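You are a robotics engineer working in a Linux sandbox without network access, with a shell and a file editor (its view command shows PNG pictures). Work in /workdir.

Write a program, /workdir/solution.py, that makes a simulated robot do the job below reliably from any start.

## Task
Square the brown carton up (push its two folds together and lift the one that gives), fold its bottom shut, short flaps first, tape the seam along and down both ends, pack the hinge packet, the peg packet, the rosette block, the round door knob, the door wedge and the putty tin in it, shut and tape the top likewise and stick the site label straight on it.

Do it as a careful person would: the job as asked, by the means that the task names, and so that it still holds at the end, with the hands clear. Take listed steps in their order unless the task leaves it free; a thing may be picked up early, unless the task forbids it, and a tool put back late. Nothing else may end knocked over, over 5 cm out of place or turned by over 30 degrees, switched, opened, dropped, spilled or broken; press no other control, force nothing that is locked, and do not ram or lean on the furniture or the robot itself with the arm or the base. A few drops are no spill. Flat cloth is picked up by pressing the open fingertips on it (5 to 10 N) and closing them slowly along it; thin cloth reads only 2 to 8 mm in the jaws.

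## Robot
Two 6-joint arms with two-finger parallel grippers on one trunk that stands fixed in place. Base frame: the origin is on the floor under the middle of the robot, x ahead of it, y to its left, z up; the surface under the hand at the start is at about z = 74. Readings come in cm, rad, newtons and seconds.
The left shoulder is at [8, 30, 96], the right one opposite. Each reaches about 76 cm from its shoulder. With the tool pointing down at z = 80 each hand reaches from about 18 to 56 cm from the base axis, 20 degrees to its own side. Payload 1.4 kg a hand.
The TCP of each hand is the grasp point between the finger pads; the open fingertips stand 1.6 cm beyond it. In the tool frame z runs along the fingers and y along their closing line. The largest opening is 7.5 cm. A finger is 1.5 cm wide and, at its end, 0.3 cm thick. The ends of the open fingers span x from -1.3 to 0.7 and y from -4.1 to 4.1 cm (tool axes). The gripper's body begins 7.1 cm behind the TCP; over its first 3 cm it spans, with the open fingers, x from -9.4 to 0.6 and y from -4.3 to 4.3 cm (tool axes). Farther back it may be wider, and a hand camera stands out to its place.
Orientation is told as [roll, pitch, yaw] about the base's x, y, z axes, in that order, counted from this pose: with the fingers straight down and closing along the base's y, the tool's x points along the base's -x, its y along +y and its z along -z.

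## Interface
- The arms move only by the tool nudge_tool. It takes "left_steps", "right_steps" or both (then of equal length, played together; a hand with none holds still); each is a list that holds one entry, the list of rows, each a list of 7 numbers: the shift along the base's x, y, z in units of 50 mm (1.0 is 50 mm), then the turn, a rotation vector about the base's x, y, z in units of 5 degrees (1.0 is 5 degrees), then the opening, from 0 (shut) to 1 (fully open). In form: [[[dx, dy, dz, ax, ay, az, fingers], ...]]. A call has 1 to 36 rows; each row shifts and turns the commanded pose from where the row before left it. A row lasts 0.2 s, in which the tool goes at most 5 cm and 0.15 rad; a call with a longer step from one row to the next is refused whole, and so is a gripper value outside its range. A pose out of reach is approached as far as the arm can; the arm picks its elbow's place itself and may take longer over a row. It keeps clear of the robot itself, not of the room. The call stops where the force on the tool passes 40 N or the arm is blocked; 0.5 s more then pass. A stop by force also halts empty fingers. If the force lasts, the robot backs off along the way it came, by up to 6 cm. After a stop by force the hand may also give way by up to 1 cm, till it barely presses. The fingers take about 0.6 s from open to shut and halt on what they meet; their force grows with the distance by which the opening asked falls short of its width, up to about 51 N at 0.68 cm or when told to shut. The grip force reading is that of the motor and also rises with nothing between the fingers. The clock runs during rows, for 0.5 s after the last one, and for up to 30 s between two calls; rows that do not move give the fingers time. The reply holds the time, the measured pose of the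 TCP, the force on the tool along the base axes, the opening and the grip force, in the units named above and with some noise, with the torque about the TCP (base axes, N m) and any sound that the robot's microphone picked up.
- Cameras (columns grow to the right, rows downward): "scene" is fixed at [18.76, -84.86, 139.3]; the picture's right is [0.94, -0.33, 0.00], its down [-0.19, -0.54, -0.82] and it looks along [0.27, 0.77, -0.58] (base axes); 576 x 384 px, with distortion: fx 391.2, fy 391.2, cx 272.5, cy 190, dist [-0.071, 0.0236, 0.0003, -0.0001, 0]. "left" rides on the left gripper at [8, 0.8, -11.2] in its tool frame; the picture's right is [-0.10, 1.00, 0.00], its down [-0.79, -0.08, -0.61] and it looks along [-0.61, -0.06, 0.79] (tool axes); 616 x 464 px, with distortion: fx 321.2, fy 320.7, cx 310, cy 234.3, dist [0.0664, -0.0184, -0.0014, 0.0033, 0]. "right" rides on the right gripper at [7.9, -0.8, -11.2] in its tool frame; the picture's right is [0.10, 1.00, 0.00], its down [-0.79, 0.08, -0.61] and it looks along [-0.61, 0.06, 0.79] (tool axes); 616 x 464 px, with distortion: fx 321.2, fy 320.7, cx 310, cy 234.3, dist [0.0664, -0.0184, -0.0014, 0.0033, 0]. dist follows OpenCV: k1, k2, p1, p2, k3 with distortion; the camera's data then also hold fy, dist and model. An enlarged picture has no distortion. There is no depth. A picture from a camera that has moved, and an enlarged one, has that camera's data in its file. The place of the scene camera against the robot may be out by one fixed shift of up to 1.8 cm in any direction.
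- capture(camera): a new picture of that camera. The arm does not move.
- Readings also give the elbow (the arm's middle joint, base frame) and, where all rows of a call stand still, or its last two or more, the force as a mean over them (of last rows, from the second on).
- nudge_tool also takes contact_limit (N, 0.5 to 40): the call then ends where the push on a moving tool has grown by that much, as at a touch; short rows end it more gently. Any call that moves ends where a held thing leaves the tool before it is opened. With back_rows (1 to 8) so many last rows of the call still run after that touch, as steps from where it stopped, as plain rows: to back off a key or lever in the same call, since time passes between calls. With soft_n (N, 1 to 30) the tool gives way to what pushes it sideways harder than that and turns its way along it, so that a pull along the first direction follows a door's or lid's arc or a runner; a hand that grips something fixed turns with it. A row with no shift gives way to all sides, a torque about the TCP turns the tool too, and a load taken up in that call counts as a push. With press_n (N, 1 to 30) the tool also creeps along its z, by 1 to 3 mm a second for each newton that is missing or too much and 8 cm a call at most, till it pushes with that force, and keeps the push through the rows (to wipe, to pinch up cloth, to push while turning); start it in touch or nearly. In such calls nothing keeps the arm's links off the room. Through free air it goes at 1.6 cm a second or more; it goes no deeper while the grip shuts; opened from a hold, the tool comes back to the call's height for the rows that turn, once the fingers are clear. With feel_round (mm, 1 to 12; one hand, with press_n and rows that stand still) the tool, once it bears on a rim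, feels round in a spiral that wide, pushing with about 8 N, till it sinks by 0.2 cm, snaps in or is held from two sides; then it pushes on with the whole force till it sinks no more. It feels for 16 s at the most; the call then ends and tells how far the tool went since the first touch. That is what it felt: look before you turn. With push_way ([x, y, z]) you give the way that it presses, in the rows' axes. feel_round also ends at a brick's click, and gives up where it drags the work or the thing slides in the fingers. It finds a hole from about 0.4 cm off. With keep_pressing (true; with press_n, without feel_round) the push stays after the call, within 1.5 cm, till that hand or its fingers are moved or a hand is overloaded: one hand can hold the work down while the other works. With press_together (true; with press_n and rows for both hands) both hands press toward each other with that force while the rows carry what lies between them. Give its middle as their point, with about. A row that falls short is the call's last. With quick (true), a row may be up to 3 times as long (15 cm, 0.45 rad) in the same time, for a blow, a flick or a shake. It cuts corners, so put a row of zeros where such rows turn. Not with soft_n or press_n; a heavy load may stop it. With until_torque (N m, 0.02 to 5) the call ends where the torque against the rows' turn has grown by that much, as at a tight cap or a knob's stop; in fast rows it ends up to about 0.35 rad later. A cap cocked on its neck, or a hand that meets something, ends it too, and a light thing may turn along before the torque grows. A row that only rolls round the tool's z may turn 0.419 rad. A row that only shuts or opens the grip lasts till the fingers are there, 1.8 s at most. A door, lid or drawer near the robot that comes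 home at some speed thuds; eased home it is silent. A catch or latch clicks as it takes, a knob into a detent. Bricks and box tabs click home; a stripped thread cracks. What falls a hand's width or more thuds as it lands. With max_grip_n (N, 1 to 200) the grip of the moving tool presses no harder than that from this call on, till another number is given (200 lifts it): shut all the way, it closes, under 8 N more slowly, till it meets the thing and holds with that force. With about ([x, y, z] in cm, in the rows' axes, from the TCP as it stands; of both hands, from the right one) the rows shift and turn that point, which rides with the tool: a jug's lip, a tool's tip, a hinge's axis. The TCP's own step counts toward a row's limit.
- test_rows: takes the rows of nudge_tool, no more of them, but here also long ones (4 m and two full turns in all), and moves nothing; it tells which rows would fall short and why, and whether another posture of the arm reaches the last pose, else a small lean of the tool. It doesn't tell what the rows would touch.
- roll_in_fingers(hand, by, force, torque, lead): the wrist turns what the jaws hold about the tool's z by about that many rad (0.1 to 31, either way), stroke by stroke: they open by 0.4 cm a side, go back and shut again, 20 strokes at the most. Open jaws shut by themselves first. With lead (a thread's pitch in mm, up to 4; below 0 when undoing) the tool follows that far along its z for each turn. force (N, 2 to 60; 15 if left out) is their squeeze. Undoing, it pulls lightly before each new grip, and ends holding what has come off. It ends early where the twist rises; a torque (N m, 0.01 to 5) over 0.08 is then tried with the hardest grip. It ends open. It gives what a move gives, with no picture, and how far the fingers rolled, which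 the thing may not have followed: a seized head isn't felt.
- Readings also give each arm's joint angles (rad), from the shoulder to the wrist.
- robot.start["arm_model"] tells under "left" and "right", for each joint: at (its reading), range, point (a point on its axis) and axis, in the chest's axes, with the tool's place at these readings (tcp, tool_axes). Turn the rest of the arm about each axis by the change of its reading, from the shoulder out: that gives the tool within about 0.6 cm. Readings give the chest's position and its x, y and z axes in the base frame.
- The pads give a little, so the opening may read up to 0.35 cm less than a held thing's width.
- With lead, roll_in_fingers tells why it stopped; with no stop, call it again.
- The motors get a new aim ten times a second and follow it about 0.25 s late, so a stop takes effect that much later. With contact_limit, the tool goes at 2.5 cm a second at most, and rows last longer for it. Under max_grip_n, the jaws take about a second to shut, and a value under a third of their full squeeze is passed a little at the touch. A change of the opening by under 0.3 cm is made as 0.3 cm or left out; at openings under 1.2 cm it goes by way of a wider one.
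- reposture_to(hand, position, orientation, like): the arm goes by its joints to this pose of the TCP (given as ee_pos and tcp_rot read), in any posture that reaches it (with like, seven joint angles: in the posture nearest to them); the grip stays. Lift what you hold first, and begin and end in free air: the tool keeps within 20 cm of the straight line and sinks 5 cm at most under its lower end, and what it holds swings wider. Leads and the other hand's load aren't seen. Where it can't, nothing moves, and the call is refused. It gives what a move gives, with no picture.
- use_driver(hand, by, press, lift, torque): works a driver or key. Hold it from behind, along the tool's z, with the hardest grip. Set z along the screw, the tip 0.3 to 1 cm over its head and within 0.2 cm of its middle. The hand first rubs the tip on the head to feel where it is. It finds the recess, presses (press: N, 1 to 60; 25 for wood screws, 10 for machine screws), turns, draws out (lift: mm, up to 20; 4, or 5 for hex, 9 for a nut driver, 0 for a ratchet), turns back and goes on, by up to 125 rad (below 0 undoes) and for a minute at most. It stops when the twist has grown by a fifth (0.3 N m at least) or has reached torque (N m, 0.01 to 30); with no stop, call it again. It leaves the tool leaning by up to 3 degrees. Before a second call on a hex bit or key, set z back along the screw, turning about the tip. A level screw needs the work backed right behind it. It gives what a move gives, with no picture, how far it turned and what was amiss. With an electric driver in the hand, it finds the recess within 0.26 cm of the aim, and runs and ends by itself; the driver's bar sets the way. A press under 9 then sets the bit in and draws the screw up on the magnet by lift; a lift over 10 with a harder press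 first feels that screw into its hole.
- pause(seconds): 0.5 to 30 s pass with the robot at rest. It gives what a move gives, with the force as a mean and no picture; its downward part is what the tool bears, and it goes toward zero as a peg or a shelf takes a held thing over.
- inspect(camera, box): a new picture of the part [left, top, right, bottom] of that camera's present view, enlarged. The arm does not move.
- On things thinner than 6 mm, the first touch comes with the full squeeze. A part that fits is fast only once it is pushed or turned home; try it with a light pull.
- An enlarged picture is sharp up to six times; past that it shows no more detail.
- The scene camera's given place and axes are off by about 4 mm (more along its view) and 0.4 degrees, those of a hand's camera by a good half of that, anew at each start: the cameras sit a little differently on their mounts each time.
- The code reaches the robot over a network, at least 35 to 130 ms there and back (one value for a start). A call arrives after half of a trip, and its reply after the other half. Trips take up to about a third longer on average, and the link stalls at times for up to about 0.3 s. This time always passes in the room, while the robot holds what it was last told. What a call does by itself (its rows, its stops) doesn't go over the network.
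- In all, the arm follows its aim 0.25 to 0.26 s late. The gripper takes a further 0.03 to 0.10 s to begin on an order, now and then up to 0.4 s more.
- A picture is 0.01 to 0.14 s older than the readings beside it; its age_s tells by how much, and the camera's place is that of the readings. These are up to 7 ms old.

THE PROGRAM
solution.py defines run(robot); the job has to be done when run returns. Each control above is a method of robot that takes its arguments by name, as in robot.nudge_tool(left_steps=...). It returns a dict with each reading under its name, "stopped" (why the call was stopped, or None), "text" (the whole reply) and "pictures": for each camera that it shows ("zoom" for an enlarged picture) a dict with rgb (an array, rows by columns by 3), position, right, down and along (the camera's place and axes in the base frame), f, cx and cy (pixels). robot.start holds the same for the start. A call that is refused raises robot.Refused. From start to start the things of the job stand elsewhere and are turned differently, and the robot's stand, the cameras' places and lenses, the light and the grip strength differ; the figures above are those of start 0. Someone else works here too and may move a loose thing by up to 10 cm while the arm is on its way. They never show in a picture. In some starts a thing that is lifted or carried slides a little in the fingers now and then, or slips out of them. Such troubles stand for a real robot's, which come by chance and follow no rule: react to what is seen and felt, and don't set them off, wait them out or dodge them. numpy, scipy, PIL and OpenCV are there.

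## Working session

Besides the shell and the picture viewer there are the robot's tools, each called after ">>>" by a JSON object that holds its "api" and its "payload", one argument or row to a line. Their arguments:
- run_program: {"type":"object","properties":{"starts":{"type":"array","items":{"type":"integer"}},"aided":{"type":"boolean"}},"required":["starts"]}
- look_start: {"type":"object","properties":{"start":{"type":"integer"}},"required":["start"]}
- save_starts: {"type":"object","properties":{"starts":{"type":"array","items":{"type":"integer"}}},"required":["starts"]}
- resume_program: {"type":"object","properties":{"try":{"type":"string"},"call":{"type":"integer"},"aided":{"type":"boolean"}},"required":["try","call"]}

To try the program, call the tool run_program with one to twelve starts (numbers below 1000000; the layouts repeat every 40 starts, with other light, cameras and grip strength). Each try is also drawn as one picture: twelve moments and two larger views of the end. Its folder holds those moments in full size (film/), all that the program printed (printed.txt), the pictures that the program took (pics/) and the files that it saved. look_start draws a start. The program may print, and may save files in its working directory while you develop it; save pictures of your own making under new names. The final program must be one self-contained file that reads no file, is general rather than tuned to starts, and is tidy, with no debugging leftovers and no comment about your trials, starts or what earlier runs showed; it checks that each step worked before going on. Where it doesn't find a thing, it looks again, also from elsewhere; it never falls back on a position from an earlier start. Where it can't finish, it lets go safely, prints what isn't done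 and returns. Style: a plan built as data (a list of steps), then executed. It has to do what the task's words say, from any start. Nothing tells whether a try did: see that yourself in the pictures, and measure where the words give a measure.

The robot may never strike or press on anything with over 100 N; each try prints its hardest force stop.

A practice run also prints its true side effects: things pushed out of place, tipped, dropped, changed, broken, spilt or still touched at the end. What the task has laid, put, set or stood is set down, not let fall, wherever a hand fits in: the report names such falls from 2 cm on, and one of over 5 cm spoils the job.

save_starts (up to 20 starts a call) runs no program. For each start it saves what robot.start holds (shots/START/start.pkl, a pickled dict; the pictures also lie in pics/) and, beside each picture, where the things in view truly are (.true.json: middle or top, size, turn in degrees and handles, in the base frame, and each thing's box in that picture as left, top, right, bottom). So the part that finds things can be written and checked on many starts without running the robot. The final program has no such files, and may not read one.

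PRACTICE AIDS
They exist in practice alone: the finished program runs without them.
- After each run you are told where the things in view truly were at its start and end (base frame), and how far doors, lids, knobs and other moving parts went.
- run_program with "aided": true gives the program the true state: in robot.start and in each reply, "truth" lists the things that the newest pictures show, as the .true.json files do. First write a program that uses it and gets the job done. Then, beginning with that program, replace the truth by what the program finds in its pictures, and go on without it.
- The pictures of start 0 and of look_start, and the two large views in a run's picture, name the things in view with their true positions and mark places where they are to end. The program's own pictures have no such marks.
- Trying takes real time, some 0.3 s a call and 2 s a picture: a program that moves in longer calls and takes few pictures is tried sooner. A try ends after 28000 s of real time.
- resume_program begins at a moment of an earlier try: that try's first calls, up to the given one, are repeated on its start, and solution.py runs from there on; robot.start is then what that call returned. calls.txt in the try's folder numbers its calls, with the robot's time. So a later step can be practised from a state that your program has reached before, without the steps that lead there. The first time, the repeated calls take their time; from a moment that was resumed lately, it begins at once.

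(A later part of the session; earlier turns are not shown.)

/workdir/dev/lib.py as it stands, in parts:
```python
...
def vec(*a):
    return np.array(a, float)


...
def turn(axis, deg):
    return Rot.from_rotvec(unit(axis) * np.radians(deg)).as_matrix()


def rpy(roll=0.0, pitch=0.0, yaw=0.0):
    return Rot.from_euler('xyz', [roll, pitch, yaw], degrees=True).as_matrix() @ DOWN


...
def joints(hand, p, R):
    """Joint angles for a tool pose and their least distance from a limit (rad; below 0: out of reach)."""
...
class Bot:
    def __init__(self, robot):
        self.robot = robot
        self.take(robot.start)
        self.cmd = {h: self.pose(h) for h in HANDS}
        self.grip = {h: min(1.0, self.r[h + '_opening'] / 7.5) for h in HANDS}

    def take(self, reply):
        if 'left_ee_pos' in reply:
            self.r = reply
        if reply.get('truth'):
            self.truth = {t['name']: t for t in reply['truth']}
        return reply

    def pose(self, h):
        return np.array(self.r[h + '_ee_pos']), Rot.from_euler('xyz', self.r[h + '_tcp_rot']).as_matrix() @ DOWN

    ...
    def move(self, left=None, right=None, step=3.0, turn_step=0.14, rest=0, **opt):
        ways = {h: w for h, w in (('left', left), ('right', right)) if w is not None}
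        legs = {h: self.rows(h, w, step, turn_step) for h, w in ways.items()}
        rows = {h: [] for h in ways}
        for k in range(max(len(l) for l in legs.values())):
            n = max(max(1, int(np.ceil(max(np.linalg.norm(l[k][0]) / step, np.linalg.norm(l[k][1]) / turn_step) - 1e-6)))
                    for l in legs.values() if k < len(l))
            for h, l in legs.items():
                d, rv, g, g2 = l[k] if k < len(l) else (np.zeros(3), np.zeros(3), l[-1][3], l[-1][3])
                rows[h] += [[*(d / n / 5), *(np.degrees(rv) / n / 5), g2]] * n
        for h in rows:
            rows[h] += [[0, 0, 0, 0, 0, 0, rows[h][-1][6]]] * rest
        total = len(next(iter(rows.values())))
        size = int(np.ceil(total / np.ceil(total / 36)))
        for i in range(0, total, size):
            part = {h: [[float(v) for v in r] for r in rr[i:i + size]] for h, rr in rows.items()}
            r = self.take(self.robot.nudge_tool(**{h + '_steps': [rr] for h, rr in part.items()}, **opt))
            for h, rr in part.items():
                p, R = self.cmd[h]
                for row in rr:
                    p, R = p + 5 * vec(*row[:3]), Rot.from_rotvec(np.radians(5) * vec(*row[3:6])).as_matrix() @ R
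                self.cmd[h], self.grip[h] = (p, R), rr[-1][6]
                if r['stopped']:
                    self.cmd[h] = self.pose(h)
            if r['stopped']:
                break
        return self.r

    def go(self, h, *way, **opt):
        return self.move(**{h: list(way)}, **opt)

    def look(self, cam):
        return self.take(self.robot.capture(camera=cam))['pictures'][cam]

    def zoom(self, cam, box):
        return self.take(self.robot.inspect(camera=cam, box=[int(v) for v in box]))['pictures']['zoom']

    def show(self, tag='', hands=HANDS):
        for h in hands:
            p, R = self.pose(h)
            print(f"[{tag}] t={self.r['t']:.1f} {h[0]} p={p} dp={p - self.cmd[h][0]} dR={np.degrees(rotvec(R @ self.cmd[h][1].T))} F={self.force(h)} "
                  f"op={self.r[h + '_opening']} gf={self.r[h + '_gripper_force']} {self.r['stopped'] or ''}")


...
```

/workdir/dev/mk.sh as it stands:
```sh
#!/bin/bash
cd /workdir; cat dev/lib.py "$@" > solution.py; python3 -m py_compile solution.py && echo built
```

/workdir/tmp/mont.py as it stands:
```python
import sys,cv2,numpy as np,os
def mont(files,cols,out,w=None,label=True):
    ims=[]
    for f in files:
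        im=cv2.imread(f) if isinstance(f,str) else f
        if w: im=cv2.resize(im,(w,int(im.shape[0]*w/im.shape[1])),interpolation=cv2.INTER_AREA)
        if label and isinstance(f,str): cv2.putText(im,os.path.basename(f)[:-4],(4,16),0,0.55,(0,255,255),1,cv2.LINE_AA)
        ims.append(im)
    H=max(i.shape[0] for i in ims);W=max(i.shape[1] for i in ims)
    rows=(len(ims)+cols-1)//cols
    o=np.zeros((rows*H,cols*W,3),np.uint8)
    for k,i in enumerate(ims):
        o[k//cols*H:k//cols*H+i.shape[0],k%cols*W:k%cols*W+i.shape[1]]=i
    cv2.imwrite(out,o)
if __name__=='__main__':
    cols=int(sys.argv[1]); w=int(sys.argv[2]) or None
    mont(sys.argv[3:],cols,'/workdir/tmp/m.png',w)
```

View /workdir/tmp/m.png

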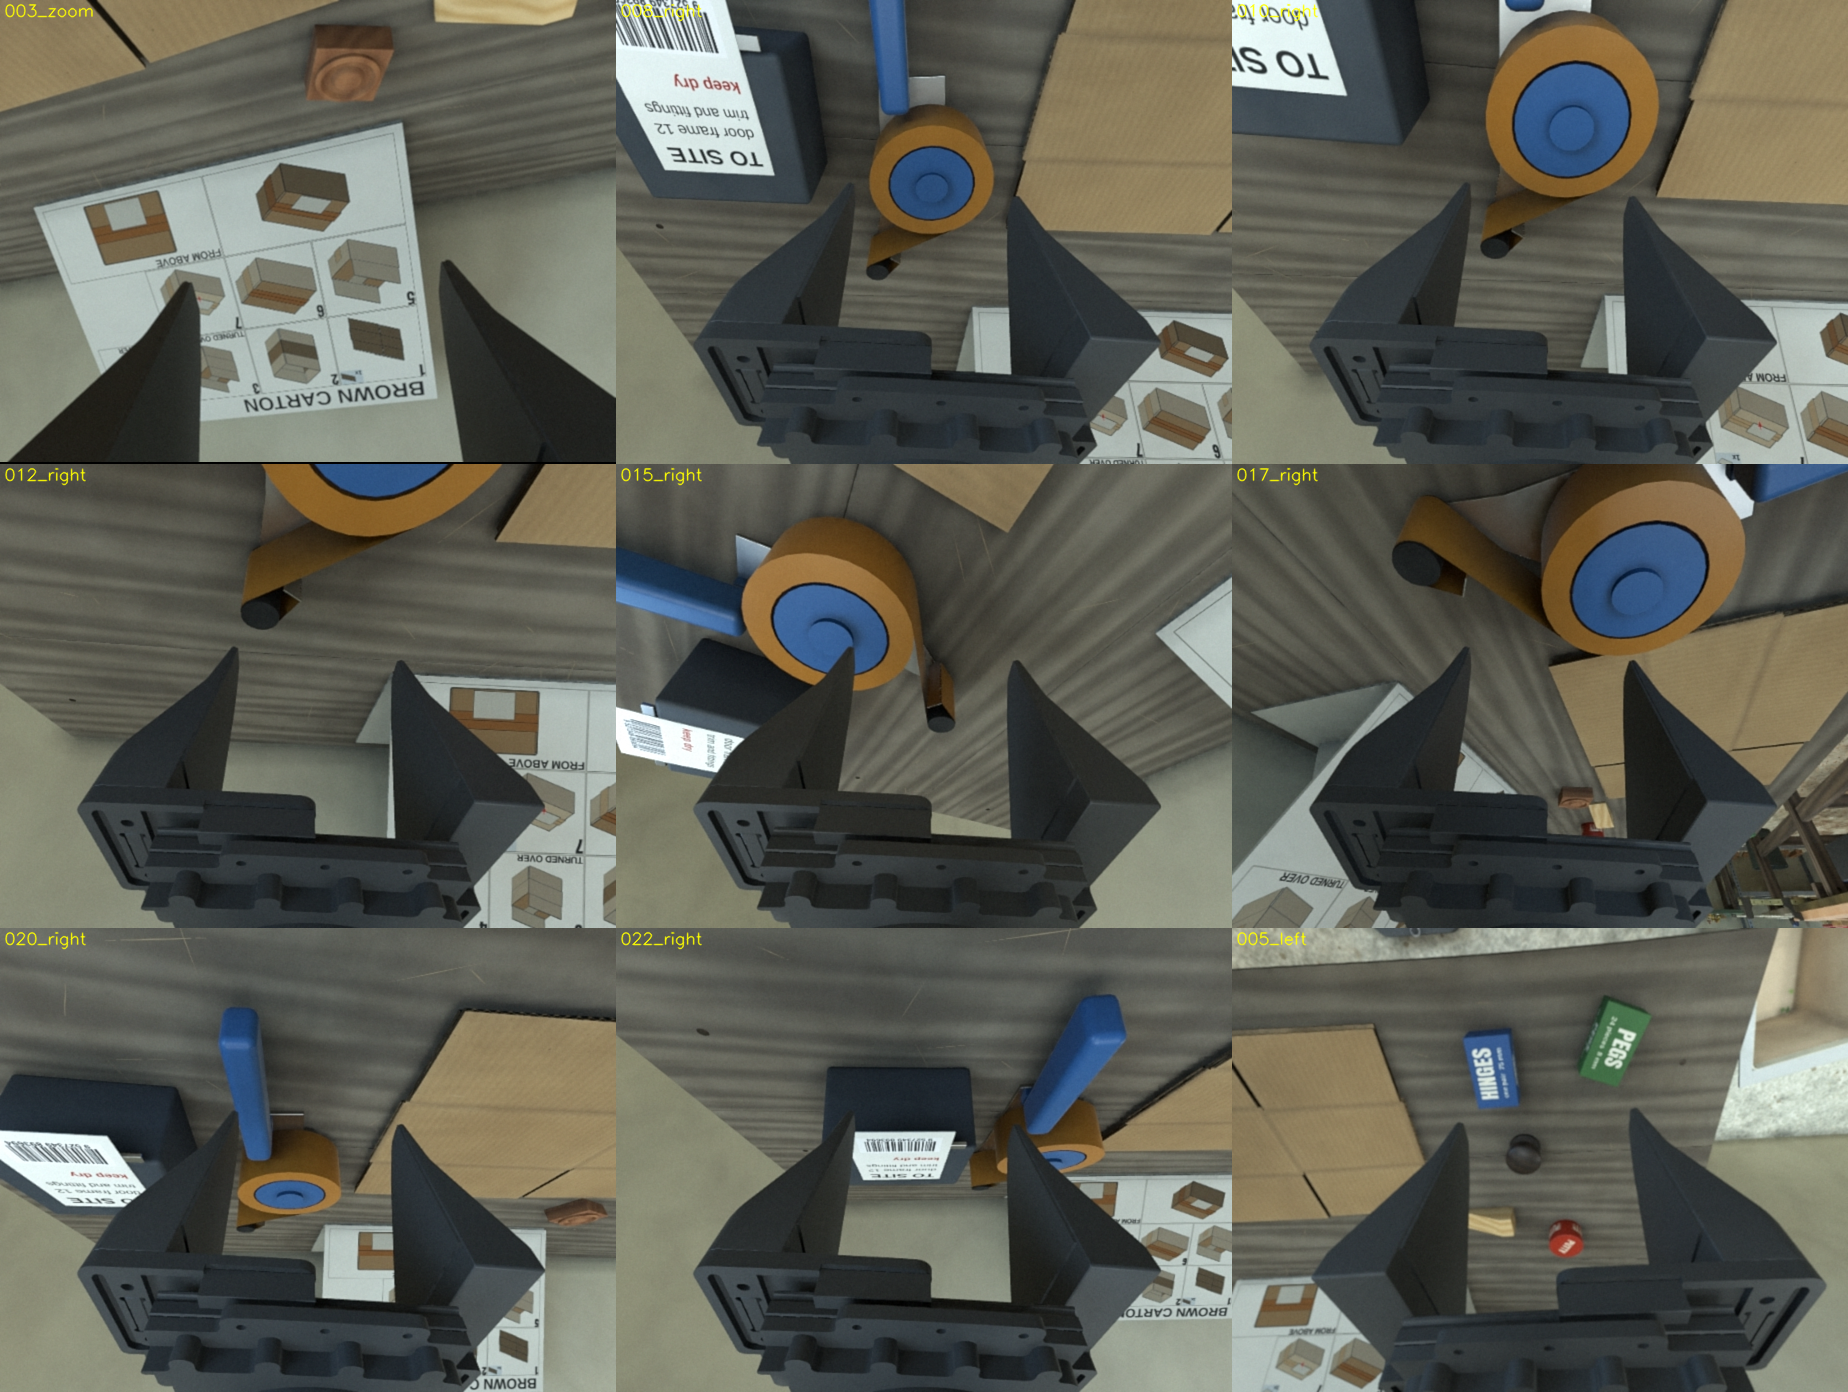

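```bash
cd /workdir; cat > dev/e1.py <<'E'
def run(robot):
    b=Bot(robot)
    def v(h,p,R):
        print('ik',joints(h,vec(*p),R))
        b.go(h,(vec(*p),R)); b.show('v',[h]); return b.look(h)
    v('left',(50,-2,103),rpy(0,-35,-15))
    b.zoom('left',[130,60,490,330])
    v('left',(50,-2,107),rpy(0,-50,-15))
    b.zoom('left',[130,60,490,330])
    v('left',(30,35,100),rpy())
    v('right',(57,-37,88),rpy(0,-5,0))
    b.zoom('right',[230,20,390,140])
    v('right',(48,-35,90),rpy(0,15,0))
    v('right',(40,-35,88),rpy(0,20,0))
    v('right',(30,-35,86),rpy(0,20,0))
    v('right',(40,-50,90),rpy(0,10,0))
    v('right',(30,-50,84),rpy(0,-45,0))
    print(b.truth['blue tape gun'], b.truth['label feeder'], b.truth['site label'])
E
dev/mk.sh dev/e1.py; cat > dev/last.sh <<'E'
#!/bin/bash
ls -d /workdir/runs/* | tail -${1:-1} | head -1
E
chmod +x dev/last.sh
```

```text
built
```

>>> {"api": "run_program", "payload": {
  "starts": [0],
  "aided": true
}}

```text
start 0: the program crashed; ended at 14 s after 21 calls; force stops 0; side effects: none; picture: runs/005_start0/film.png
truly, at the start (base frame, cm): brown carton middle [43.5, 4.0, 74.2], turned -90.0 degrees; hinge packet middle [35.1, 28.1, 75.4], turned -179.0 degrees; brown carton inside top [39.0, 4.0, 82.8], turned -90.0 degrees; peg packet middle [32.9, 41.0, 75.7], turned -21.0 degrees; rosette block middle [62.6, 12.4, 75.2], turned -23.0 degrees; round door knob middle [46.6, 30.4, 75.9], turned 103.0 degrees; door wedge middle [59.4, 23.2, 75.5], turned -88.0 degrees; putty tin middle [63.4, 35.5, 75.7], turned -34.0 degrees; site label middle [42.0, -50.0, 81.5], turned -90.0 degrees; brown carton back bottom flap middle [34.1, -13.0, 75.2], turned to 0.0 degrees (shut 90.0, open 0.0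); brown carton front bottom flap middle [34.1, 4.0, 74.2], turned to 0.0 degrees (shut 90.0, open 0.0); brown carton left bottom flap middle [34.5, 7.5, 74.9], turned to 0.0 degrees (shut 90.0, open 0.0); brown carton right bottom flap middle [34.5, -16.5, 74.5], turned to -0.0 degrees (shut 90.0, open 0.0); brown carton back wall middle [43.5, -13.0, 75.2], turned to 178.0 degrees (shut 90.0, open 0.0); brown carton left wall middle [43.5, 7.5, 74.9], turned to 2.0 degrees (shut 90.0, open 0.0); brown carton right wall middle [43.5, -16.5, 74.5], turned to 2.0 degrees (shut 90.0, open 0.0)
truly, at the end (base frame, cm): hinge packet middle [35.1, 28.1, 75.4], turned -179.0 degrees; brown carton inside top [39.0, 4.0, 82.8], turned -90.0 degrees; peg packet middle [32.9, 41.0, 75.7], turned -21.0 degrees; rosette block middle [62.6, 12.4, 75.2], turned -23.0 degrees; round door knob middle [46.6, 30.4, 75.9], turned 103.0 degrees; door wedge middle [59.4, 23.2, 75.5], turned -88.0 degrees; putty tin middle [63.4, 35.5, 75.7], turned -34.0 degrees; site label middle [42.0, -50.0, 81.5], turned -90.0 degrees; brown carton left top flap middle [52.5, 7.5, 74.9], turned to 0.0 degrees (shut 90.0, open 0.0); brown carton left wall middle [43.5, 7.5, 74.9], turned to 2.0 degrees (shut 90.0, open 0.0); brown carton back top flap middle [52.9, -13.0, 75.2], turned to 0.0 degrees (shut 90.0, open 0.0); brown carton back wall middle [43.5, -13.0, 75.2], turned to 178.0 degrees (shut 90.0, open 0.0); brown carton left bottom flap middle [34.5, 7.5, 74.9], turned to 0.0 degrees (shut 90.0, open 0.0); brown carton front bottom flap middle [34.1, 4.0, 74.2], turned to 0.0 degrees (shut 90.0, open 0.0); brown carton right wall middle [43.5, -16.5, 74.5], turned to 2.0 degrees (shut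 90.0, open 0.0); brown carton back bottom flap middle [34.1, -13.0, 75.2], turned to 0.0 degrees (shut 90.0, open 0.0)
truly, parts that move: brown carton back bottom flap turns from 90 (shut) to 0 (open) degrees: 0 at the start, 0 to 0 on the way, 0 at the end; brown carton front bottom flap turns from 90 (shut) to 0 (open) degrees: 0 at the start, 0 to 0 on the way, 0 at the end; brown carton left bottom flap turns from 90 (shut) to 0 (open) degrees: 0 at the start, 0 to 0 on the way, 0 at the end; brown carton right bottom flap turns from 90 (shut) to 0 (open) degrees: -0 at the start, -0 to -0 on the way, -0 at the end; brown carton back wall turns from 90 (shut) to 0 (open) degrees: 178 at the start, 178 to 178 on the way, 178 at the end; brown carton left wall turns from 90 (shut) to 0 (open) degrees: 2 at the start, 2 to 2 on the way, 2 at the end; brown carton right wall turns from 90 (shut) to 0 (open) degrees: 2 at the start, 2 to 2 on the way, 2 at the end; brown carton left top flap turns from 90 (shut) to 0 (open) degrees: 0 at the start, 0 to 0 on the way, 0 at the end
ik (array([0.67, 0.97, 0.24, 1.36, 1.8 , 0.34]), np.float64(-0.07617129177845783))
[v] t=3.0 l p=[ 49.41  -0.83 103.58] dp=[-0.59  1.17  0.58] dR=[-1.7   0.37 -0.14] F=[-4.3  3.3 -2.7] op=7.5 gf=0.1 
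ik (array([0.71, 0.55, 0.95, 0.82, 1.91, 0.3 ]), np.float64(0.6489978446186427))
[v] t=4.0 l p=[ 48.82  -0.08 101.61] dp=[-1.18  1.92 -5.39] dR=[ 4.98 16.26  0.52] F=[ 5.4 -4.1  2.3] op=7.5 gf=0.1 
ik (array([-0.17,  0.06,  1.68,  1.4 ,  1.57, -0.17]), np.float64(0.13761050490406657))
[v] t=5.0 l p=[ 49.32  -0.42 102.69] dp=[ 19.32 -35.42   2.69] dR=[ -4.58 -35.72 -13.83] F=[ 5.3 -3.6  3.5] op=7.5 gf=0.1 
ik (array([-0.13,  1.27,  0.24,  1.55,  1.56, -0.13]), np.float64(-0.5271756036627153))
[v] t=5.9 r p=[26.85 -2.87 99.63] dp=[-30.15  34.13  11.63] dR=[0.65 5.29 0.83] F=[-0.6  0.8  0.1] op=7.5 gf=0.0 
ik (array([-0.1 ,  1.26,  0.24,  1.9 ,  1.6 , -0.1 ]), np.float64(-0.36319769473233654))
[v] t=7.2 r p=[ 24.    -2.36 100.2 ] dp=[-24.    32.64  10.2 ] dR=[ 1.16 -8.92  0.89] F=[-0.7 -1.6 -0.4] op=7.5 gf=0.1 
ik (array([-0.11,  0.85,  1.14,  1.5 ,  1.61, -0.11]), np.float64(0.03260358067544877))
[v] t=8.5 r p=[15.74 -2.54 98.06] dp=[-24.26  32.46  10.06] dR=[-0.78 -7.41  1.75] F=[2.1 2.4 1.1] op=7.5 gf=0.2 
ik (array([-0.15,  0.5 ,  1.82,  1.17,  1.62, -0.14]), np.float64(0.3602585398125875))
[v] t=10.0 r p=[ 5.7  -2.58 96.02] dp=[-24.3   32.42  10.02] dR=[-0.26 -7.8   2.  ] F=[0.7 2.4 0. ] op=7.5 gf=0.1 
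ik (array([-0.45,  0.85,  0.99,  1.46,  1.65, -0.45]), np.float64(0.07030101839614189))
[v] t=12.1 r p=[ 15.49 -16.41 100.16] dp=[-24.51  33.59  10.16] dR=[ 1.92 -7.44 -1.31] F=[1.4 1.2 0.3] op=7.5 gf=0.1 
ik (array([-0.92,  0.03,  2.53,  0.03,  0.98, -0.74]), np.float64(0.5234435654162861))
[v] t=14.0 r p=[  7.56 -16.77  95.75] dp=[-22.44  33.23  11.75] dR=[0.21 9.83 2.5 ] F=[1.7 0.1 1.2] op=7.5 gf=0.0 
Traceback (most recent call last):
  File "solution.py", line 167, in run
    print(b.truth['blue tape gun'], b.truth['label feeder'], b.truth['site label'])
          ~~~~~~~^^^^^^^^^^^^^^^^^
KeyError: 'blue tape gun'
```

```bash
cd /workdir; d=$(dev/last.sh); ls $d/pics/*.png | xargs -n1 basename | tr '\n' ' '; python3 - <<E
import cv2,glob,sys
sys.path.insert(0,'tmp')
from mont import mont
fs=sorted(glob.glob('$d/pics/*.png'))[3:]
fs=[f for f in fs if 'left' not in f]
ims=[cv2.rotate(cv2.imread(f),cv2.ROTATE_180) for f in fs]
mont(ims,3,'tmp/m.png')
E
```

```text
000_left.png 000_right.png 000_scene.png 002_left.png 003_zoom.png 005_left.png 006_zoom.png 008_left.png 011_right.png 012_zoom.png 014_right.png 016_right.png 018_right.png 021_right.png 023_right.png 
```

View /workdir/tmp/m.png

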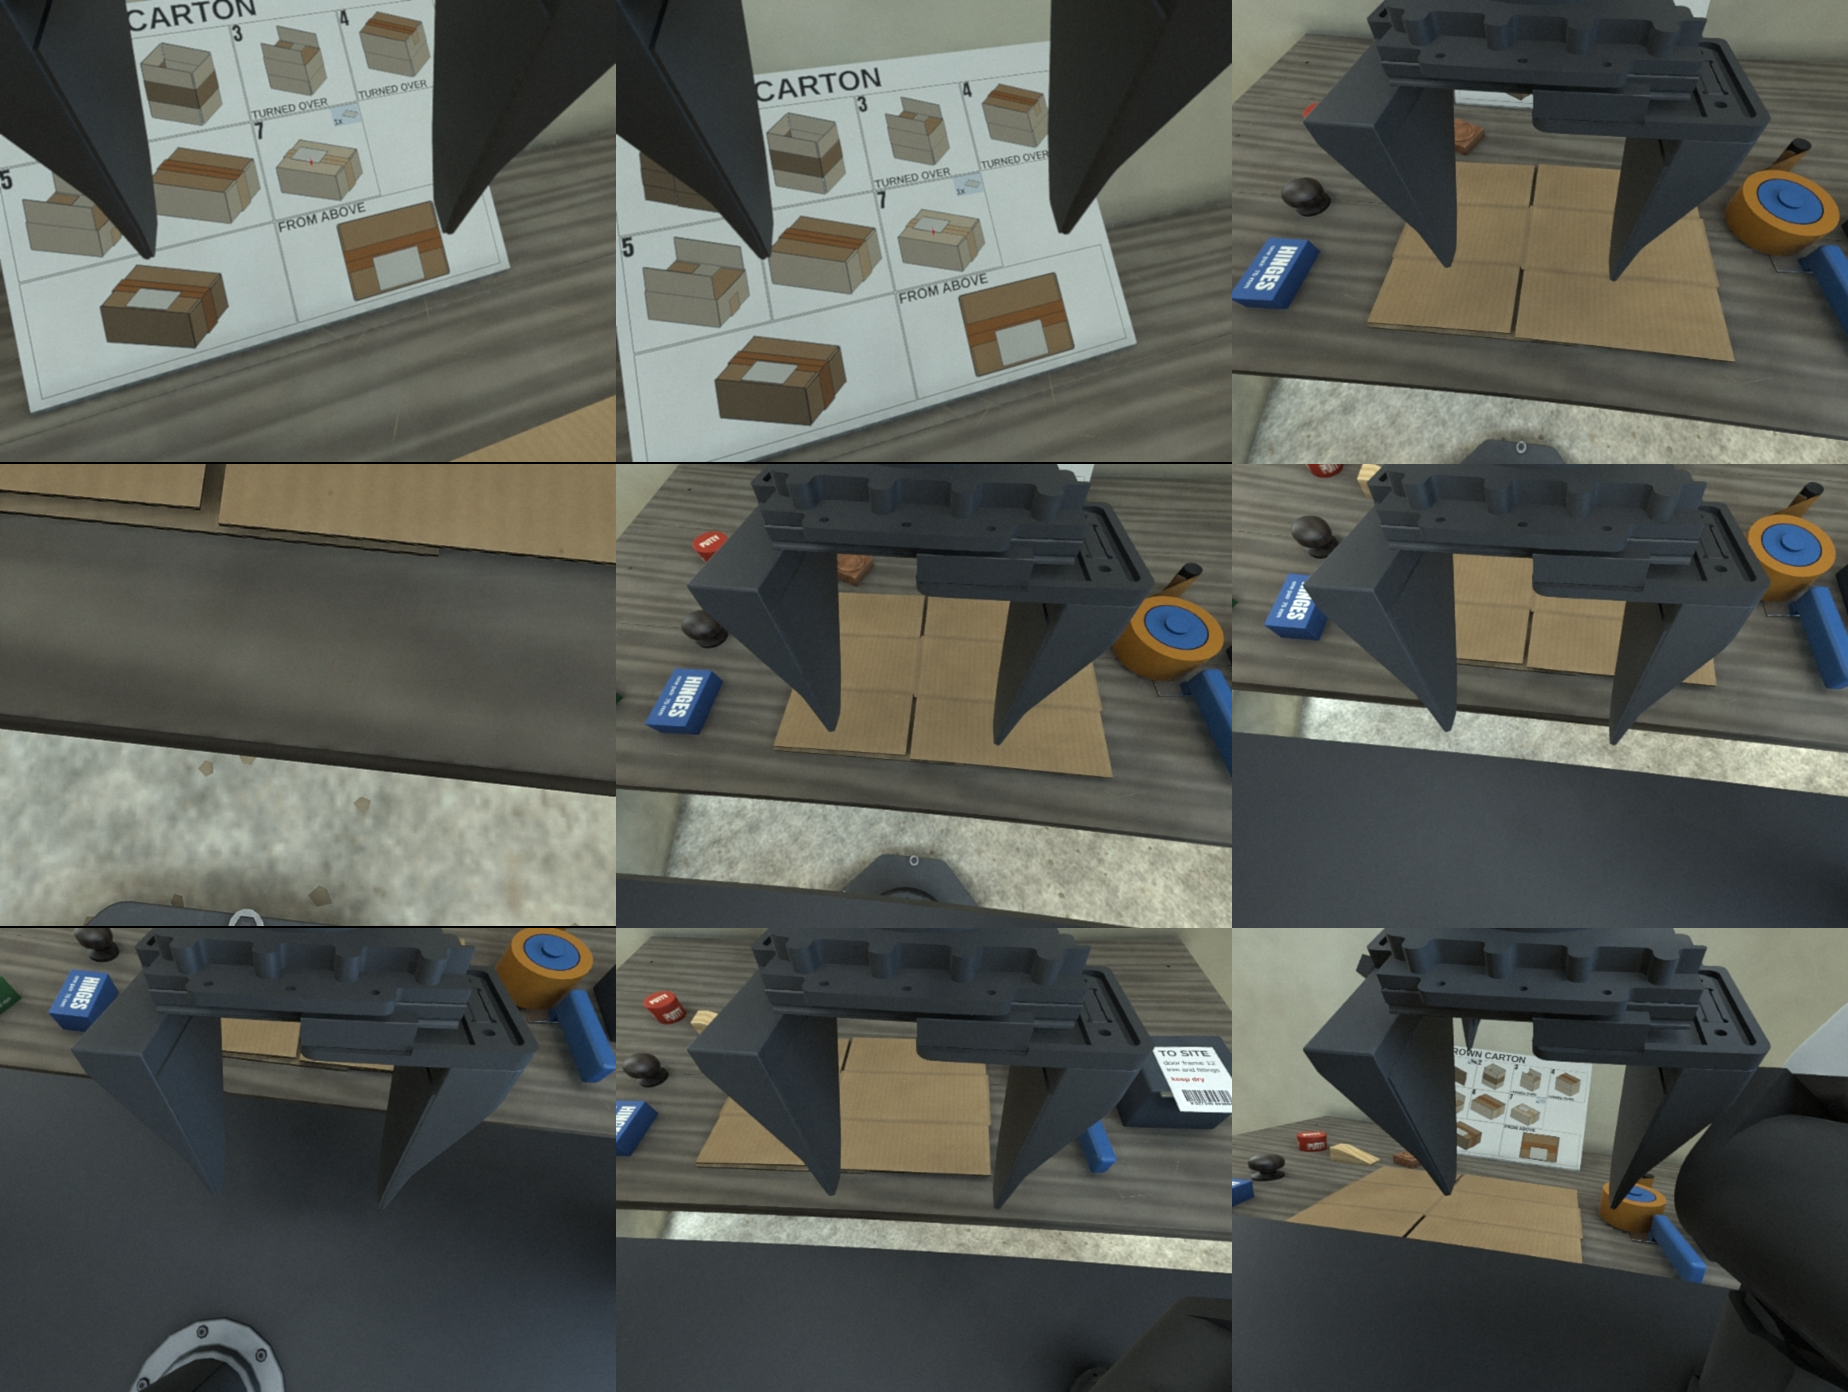

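```bash
cd /workdir; python3 - <<'E'
s=open('dev/lib.py').read()
s=s.replace("""            self.r = reply
""","""            self.r = reply
            odd = [l for l in reply['text'].split('\\n') if not l.startswith(('t:', 'left_', 'right_', 'chest', 'left joints allow', 'right joints allow'))]
            if odd:
                print('   !!', ' | '.join(odd)[:400], '|| stopped:', reply['stopped'])
""")
s=s.replace("""            self.truth = {t['name']: t for t in reply['truth']}""","""            self.truth.update({t['name']: t for t in reply['truth']})""")
s=s.replace("""        self.robot = robot
""","""        self.robot = robot
        self.truth = {}
""")
open('dev/lib.py','w').write(s)
E
cat > dev/e1.py <<'E'
def run(robot):
    b=Bot(robot)
    def v(h,p,R):
        b.go(h,(vec(*p),R)); b.show('v',[h]); return b.look(h)
    v('right',(45,-35,92),rpy(0,0,0))
    v('right',(54,-37,86),rpy(0,-5,0))
    v('right',(52,-37,82),rpy(0,0,0))
    b.zoom('right',[210,120,410,270])
    v('right',(44,-35,86),rpy(0,10,0))
    v('right',(34,-35,86),rpy(0,15,0))
    v('right',(40,-50,90),rpy(0,10,0))
    v('right',(30,-50,84),rpy(0,-45,0))
    v('right',(30,-50,94),rpy(0,-45,0))
    print(b.truth['blue tape gun'], b.truth['label feeder'], b.truth['site label'])
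    b.go('right',(vec(30,-5,95),rpy())); b.show('a',['right'])
    b.go('left',(vec(30,0,95),rpy())); b.show('b')
    b.go('left',(vec(30,30,95),rpy())); b.show('c')
    b.go('left',(vec(70,30,95),rpy())); b.show('d')
    b.go('left',(vec(30,30,95),rpy())); b.show('e')
E
dev/mk.sh dev/e1.py
```

```text
built
```

>>> {"api": "run_program", "payload": {
  "starts": [0],
  "aided": true
}}

```text
start 0: the program ran to its end; ended at 28 s after 22 calls; force stops 0; side effects: none; picture: runs/006_start0/film.png
truly, at the start (base frame, cm): brown carton middle [43.5, 4.0, 74.2], turned -90.0 degrees; hinge packet middle [35.1, 28.1, 75.4], turned -179.0 degrees; brown carton inside top [39.0, 4.0, 82.8], turned -90.0 degrees; peg packet middle [32.9, 41.0, 75.7], turned -21.0 degrees; rosette block middle [62.6, 12.4, 75.2], turned -23.0 degrees; round door knob middle [46.6, 30.4, 75.9], turned 103.0 degrees; door wedge middle [59.4, 23.2, 75.5], turned -88.0 degrees; putty tin middle [63.4, 35.5, 75.7], turned -34.0 degrees; site label middle [42.0, -50.0, 81.5], turned -90.0 degrees; brown carton back bottom flap middle [34.1, -13.0, 75.2], turned to 0.0 degrees (shut 90.0, open 0.0); brown carton front bottom flap middle [34.1, 4.0, 74.2], turned to 0.0 degrees (shut 90.0, open 0.0); brown carton left bottom flap middle [34.5, 7.5, 74.9], turned to 0.0 degrees (shut 90.0, open 0.0); brown carton right bottom flap middle [34.5, -16.5, 74.5], turned to -0.0 degrees (shut 90.0, open 0.0); brown carton back wall middle [43.5, -13.0, 75.2], turned to 178.0 degrees (shut 90.0, open 0.0); brown carton left wall middle [43.5, 7.5, 74.9], turned to 2.0 degrees (shut 90.0, open 0.0); brown carton right wall middle [43.5, -16.5, 74.5], turned to 2.0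 degrees (shut 90.0, open 0.0)
truly, at the end (base frame, cm): brown carton middle [43.5, 4.0, 74.2], turned -90.0 degrees; hinge packet middle [35.1, 28.1, 75.4], turned -179.0 degrees; brown carton inside top [39.0, 4.0, 82.8], turned -90.0 degrees; peg packet middle [32.9, 41.0, 75.7], turned -21.0 degrees; rosette block middle [62.6, 12.4, 75.2], turned -23.0 degrees; round door knob middle [46.6, 30.4, 75.9], turned 103.0 degrees; door wedge middle [59.4, 23.2, 75.5], turned -88.0 degrees; putty tin middle [63.4, 35.5, 75.7], turned -34.0 degrees; site label middle [42.0, -50.0, 81.5], turned -90.0 degrees; brown carton back bottom flap middle [34.1, -13.0, 75.2], turned to 0.0 degrees (shut 90.0, open 0.0); brown carton right bottom flap middle [34.5, -16.5, 74.5], turned to -0.0 degrees (shut 90.0, open 0.0); brown carton front bottom flap middle [34.1, 4.0, 74.2], turned to 0.0 degrees (shut 90.0, open 0.0); brown carton back wall middle [43.5, -13.0, 75.2], turned to 178.0 degrees (shut 90.0, open 0.0); brown carton left bottom flap middle [34.5, 7.5, 74.9], turned to 0.0 degrees (shut 90.0, open 0.0); brown carton right wall middle [43.5, -16.5, 74.5], turned to 2.0 degrees (shut 90.0, open 0.0); brown carton left wall middle [43.5, 7.5, 74.9], turned to 2.0 degrees (shut 90.0, open 0.0)
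truly, parts that move: brown carton back bottom flap turns from 90 (shut) to 0 (open) degrees: 0 at the start, 0 to 0 on the way, 0 at the end; brown carton front bottom flap turns from 90 (shut) to 0 (open) degrees: 0 at the start, 0 to 0 on the way, 0 at the end; brown carton left bottom flap turns from 90 (shut) to 0 (open) degrees: 0 at the start, 0 to 0 on the way, 0 at the end; brown carton right bottom flap turns from 90 (shut) to 0 (open) degrees: -0 at the start, -0 to -0 on the way, -0 at the end; brown carton back wall turns from 90 (shut) to 0 (open) degrees: 178 at the start, 178 to 178 on the way, 178 at the end; brown carton left wall turns from 90 (shut) to 0 (open) degrees: 2 at the start, 2 to 2 on the way, 2 at the end; brown carton right wall turns from 90 (shut) to 0 (open) degrees: 2 at the start, 2 to 2 on the way, 2 at the end; brown carton back top flap turns from 90 (shut) to 0 (open) degrees: 0 at the start, 0 to 0 on the way, 0 at the end
[ 0.34 -0.16 -0.96] dR=[0.79 0.14 0.09] F=[ 4.2 -0.6 -0.2] op=7.5 gf=0.1 
[v] t=9.1 r p=[ 33.73 -34.56  85.84] dp=[-0.27  0.44 -0.16] dR=[ 0.78  2.19 -0.62] F=[ 3.4  0.3 -0.3] op=7.5 gf=0.1 
[v] t=11.0 r p=[ 40.6  -49.81  90.27] dp=[0.6  0.19 0.27] dR=[-0.71 -2.37 -1.21] F=[-5.3  1.3 -0.8] op=7.5 gf=0.1 
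[v] t=13.1 r p=[ 28.77 -49.31  82.78] dp=[-1.23  0.69 -1.22] dR=[ 2.88  5.42 -1.92] F=[ 0.4 -2.5 -1.6] op=7.5 gf=0.1 
[v] t=14.6 r p=[ 30.38 -50.48  93.4 ] dp=[ 0.38 -0.48 -0.6 ] dR=[-1.13 -0.1  -0.56] F=[ 1.5 -0.4 -0.7] op=7.5 gf=0.0 
{'name': 'blue tape gun', 'centre': [45.9, -35.3, 76.9], 'size': [30.7, 12.5, 5.8], 'yaw': 5.0, 'tilt': 0, 'foot_top_z': [74.0, 79.8], 'handles': [[36.7, -37.8, 76.9]]} {'name': 'label feeder', 'centre': [44.6, -50.0, 77.7], 'size': [12.0, 11.8, 7.5], 'yaw': -90.0, 'tilt': 0, 'foot_top_z': [74.0, 81.5]} {'name': 'site label', 'centre': [42.0, -50.0, 81.5], 'size': [7.6, 11.4, 0.0], 'yaw': -90.0, 'tilt': 0, 'foot_top_z': [81.4, 81.6]}
[a] t=18.5 r p=[30.56 -5.27 94.85] dp=[ 0.56 -0.27 -0.15] dR=[ 0.53 -2.12  0.81] F=[-2.5 -2.3 -0.7] op=7.5 gf=0.1 
   !! left hand out of reach, approached as far as the arm can: row 7 (row 7: the arm would meet the other arm; short by 0.6 cm and 0.0 rad) || stopped: None
[b] t=20.5 l p=[31.59  9.6  95.32] dp=[1.59 9.6  0.32] dR=[-0.47 -0.57 -1.38] F=[-2.7  1.6 -1.6] op=7.5 gf=0.0 
[b] t=20.5 r p=[30.13 -5.4  95.02] dp=[ 0.13 -0.4   0.02] dR=[-0.11 -0.8   0.29] F=[-3.9 -2.1 -2.6] op=7.5 gf=0.2 
[c] t=23.1 l p=[31.29 39.1  95.3 ] dp=[1.29 9.1  0.3 ] dR=[0.69 0.01 1.49] F=[-3.6  0.7 -1.6] op=7.5 gf=0.0 
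[c] t=23.1 r p=[30.14 -5.37 95.04] dp=[ 0.14 -0.37  0.04] dR=[-0.11 -0.8   0.29] F=[-3.5 -3.5 -1.8] op=7.5 gf=0.0 
   !! left hand out of reach, approached as far as the arm can: row 6 (row 6: joint 4 at its end (1 is at the shoulder); short by 2.1 cm and 0.0 rad) || stopped: None
[d] t=24.9 l p=[48.37 40.15 94.86] dp=[-21.63  10.15  -0.14] dR=[ 1.59 -4.42 -0.34] F=[-6.6 -0.5 -3.3] op=7.5 gf=0.1 
[d] t=24.9 r p=[30.14 -5.37 95.04] dp=[ 0.14 -0.37  0.04] dR=[-0.11 -0.8   0.29] F=[-2.9 -2.9 -1. ] op=7.5 gf=0.0 
   !! left hand out of reach, approached as far as the arm can: row 13 (row 13: the arm would meet the robot's body; short by 1.9 cm and 0.0 rad) || stopped: None
[e] t=28.1 l p=[11.93 39.86 95.27] dp=[-18.07   9.86   0.27] dR=[ 1.32 -0.68  0.7 ] F=[ 1.  -0.3  1.5] op=7.5 gf=0.0 
[e] t=28.1 r p=[30.16 -5.31 95.03] dp=[ 0.16 -0.31  0.03] dR=[-0.11 -0.8   0.29] F=[-2.9 -3.7  0. ] op=7.5 gf=0.1
```

```bash
cd /workdir; d=$(dev/last.sh); ls $d/pics/*.png | xargs -n1 basename | tr '\n' ' '; python3 - <<E
import cv2,glob,sys
sys.path.insert(0,'tmp')
from mont import mont
fs=sorted(glob.glob('$d/pics/*.png'))[5:11]
ims=[cv2.rotate(cv2.imread(f),cv2.ROTATE_180) for f in fs]
mont(ims,3,'tmp/m.png')
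E
```

```text
000_left.png 000_right.png 000_scene.png 002_right.png 004_right.png 007_right.png 008_zoom.png 010_right.png 012_right.png 015_right.png 017_right.png 019_right.png 
```

View /workdir/tmp/m.png

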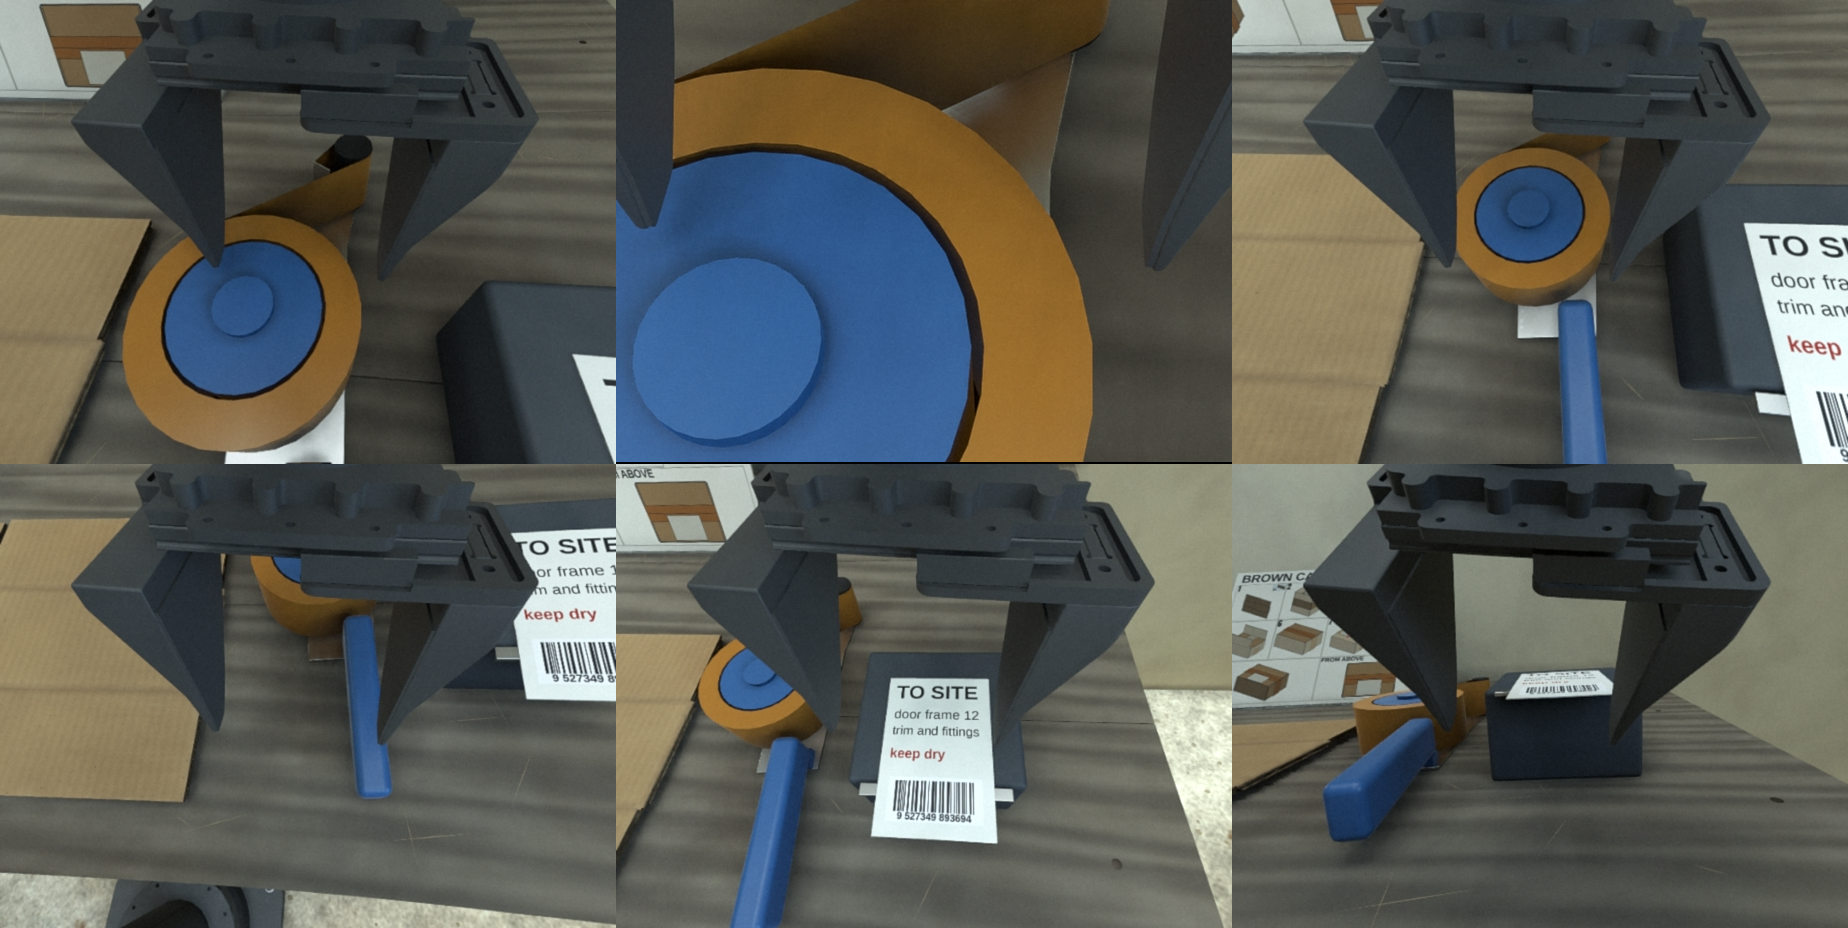

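```bash
cd /workdir; cat >> dev/lib.py <<'E'

def project(pic, pts):
    d = np.asarray(pts, float) - np.asarray(pic['position'])
    depth = d @ np.asarray(pic['along'])
    depth = np.where(depth > 0.5, depth, np.nan)
    x, y = d @ np.asarray(pic['right']) / depth, d @ np.asarray(pic['down']) / depth
    if pic.get('dist') is not None:
        k1, k2, p1, p2, k3 = pic['dist']
        r = x * x + y * y
        r = np.where(r < 2.0, r, np.nan)
        g = 1 + r * (k1 + r * (k2 + r * k3))
        x, y = x * g + 2 * p1 * x * y + p2 * (r + 2 * x * x), y * g + p1 * (r + 2 * y * y) + 2 * p2 * x * y
    return np.stack([pic['f'] * x + pic['cx'], pic.get('fy', pic['f']) * y + pic['cy']], -1)


def rays(pic, px):
    px = np.asarray(px, float)
    K = np.array([[pic['f'], 0, pic['cx']], [0, pic.get('fy', pic['f']), pic['cy']], [0, 0, 1.0]])
    n = cv2.undistortPoints(px.reshape(-1, 1, 2), K, np.asarray(pic.get('dist', np.zeros(5)), float)).reshape(px.shape)
    return n[..., :1] * np.asarray(pic['right']) + n[..., 1:] * np.asarray(pic['down']) + np.asarray(pic['along'])


def on_level(pic, px, z):
    d, o = rays(pic, px), np.asarray(pic['position'])
    return o + d * (z - o[2]) / d[..., 2:]


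def unwarp(pic, origin, du, dv, nu, nv, img=None):
    u, v = np.meshgrid(np.arange(nu), np.arange(nv))
    px = np.nan_to_num(project(pic, origin + u[..., None] * du + v[..., None] * dv), nan=-9).astype(np.float32)
    return cv2.remap(pic['rgb'] if img is None else img, px[..., 0], px[..., 1], cv2.INTER_LINEAR)

E
python3 - <<'E'
s=open('/workdir/dev/lib.py').read()
s=s.replace("""                if r['stopped']:
                    self.cmd[h] = self.pose(h)
            if r['stopped']:
                break""","""                if r['stopped'] or 'out of reach' in r['text']:
                    self.cmd[h] = self.pose(h)
            if r['stopped'] or 'out of reach' in r['text']:
                break""")
open('/workdir/dev/lib.py','w').write(s)
E
cat > dev/dv.py <<'E'
import sys,json,glob,os,pickle
sys.path.insert(0,'/workdir/dev'); sys.path.insert(0,'/workdir/tmp')
from lib import *
from mont import mont
def load(f):
    p=json.load(open(f[:-4]+'.json')); p['rgb']=cv2.imread(f)[...,::-1].copy()
    for k in ('position','right','down','along'): p[k]=np.array(p[k])
    return p
def grid(im,res,u0,v0,step=1,lab=2):
    im=np.ascontiguousarray(im[...,::-1])
    o=im.copy()
    for k in range(-200,200,step):
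        x=int(round((k-u0)/res)); y=int(round((v0-k)/res))
        if 0<=x<im.shape[1]:
            cv2.line(o,(x,0),(x,im.shape[0]),(0,255,0),1)
            if k%lab==0: cv2.putText(im,str(k),(x+1,10),0,0.35,(0,255,255),1); cv2.putText(o,str(k),(x+1,10),0,0.35,(0,255,255),1)
        if 0<=y<im.shape[0]:
            cv2.line(o,(0,y),(im.shape[1],y),(0,255,0),1)
            if k%lab==0: cv2.putText(im,str(k),(1,y-1),0,0.35,(0,255,255),1); cv2.putText(o,str(k),(1,y-1),0,0.35,(0,255,255),1)
    return cv2.addWeighted(im,0.75,o,0.25,0)
E
python3 - <<'E'
import sys; sys.path.insert(0,'/workdir/dev')
from dv import *
c=vec(45.9,-35.3,79.5); U=turn(Z,5)@X; V=turn(Z,5)@Y
res=0.04
ims=[]
for f in ['runs/003_start0/pics/005_zoom.png','runs/004_start0/pics/015_right.png','runs/004_start0/pics/017_right.png','runs/004_start0/pics/010_right.png']:
    p=load('/workdir/'+f)
    im=unwarp(p,c-17*U+9*V,U*res,-V*res,int(36/res),int(17/res))
    ims.append(grid(cv2.convertScaleAbs(im,alpha=1.5),res,-17,9))
mont(ims,2,'/workdir/tmp/m.png')
E
```

```text
(no output)
```

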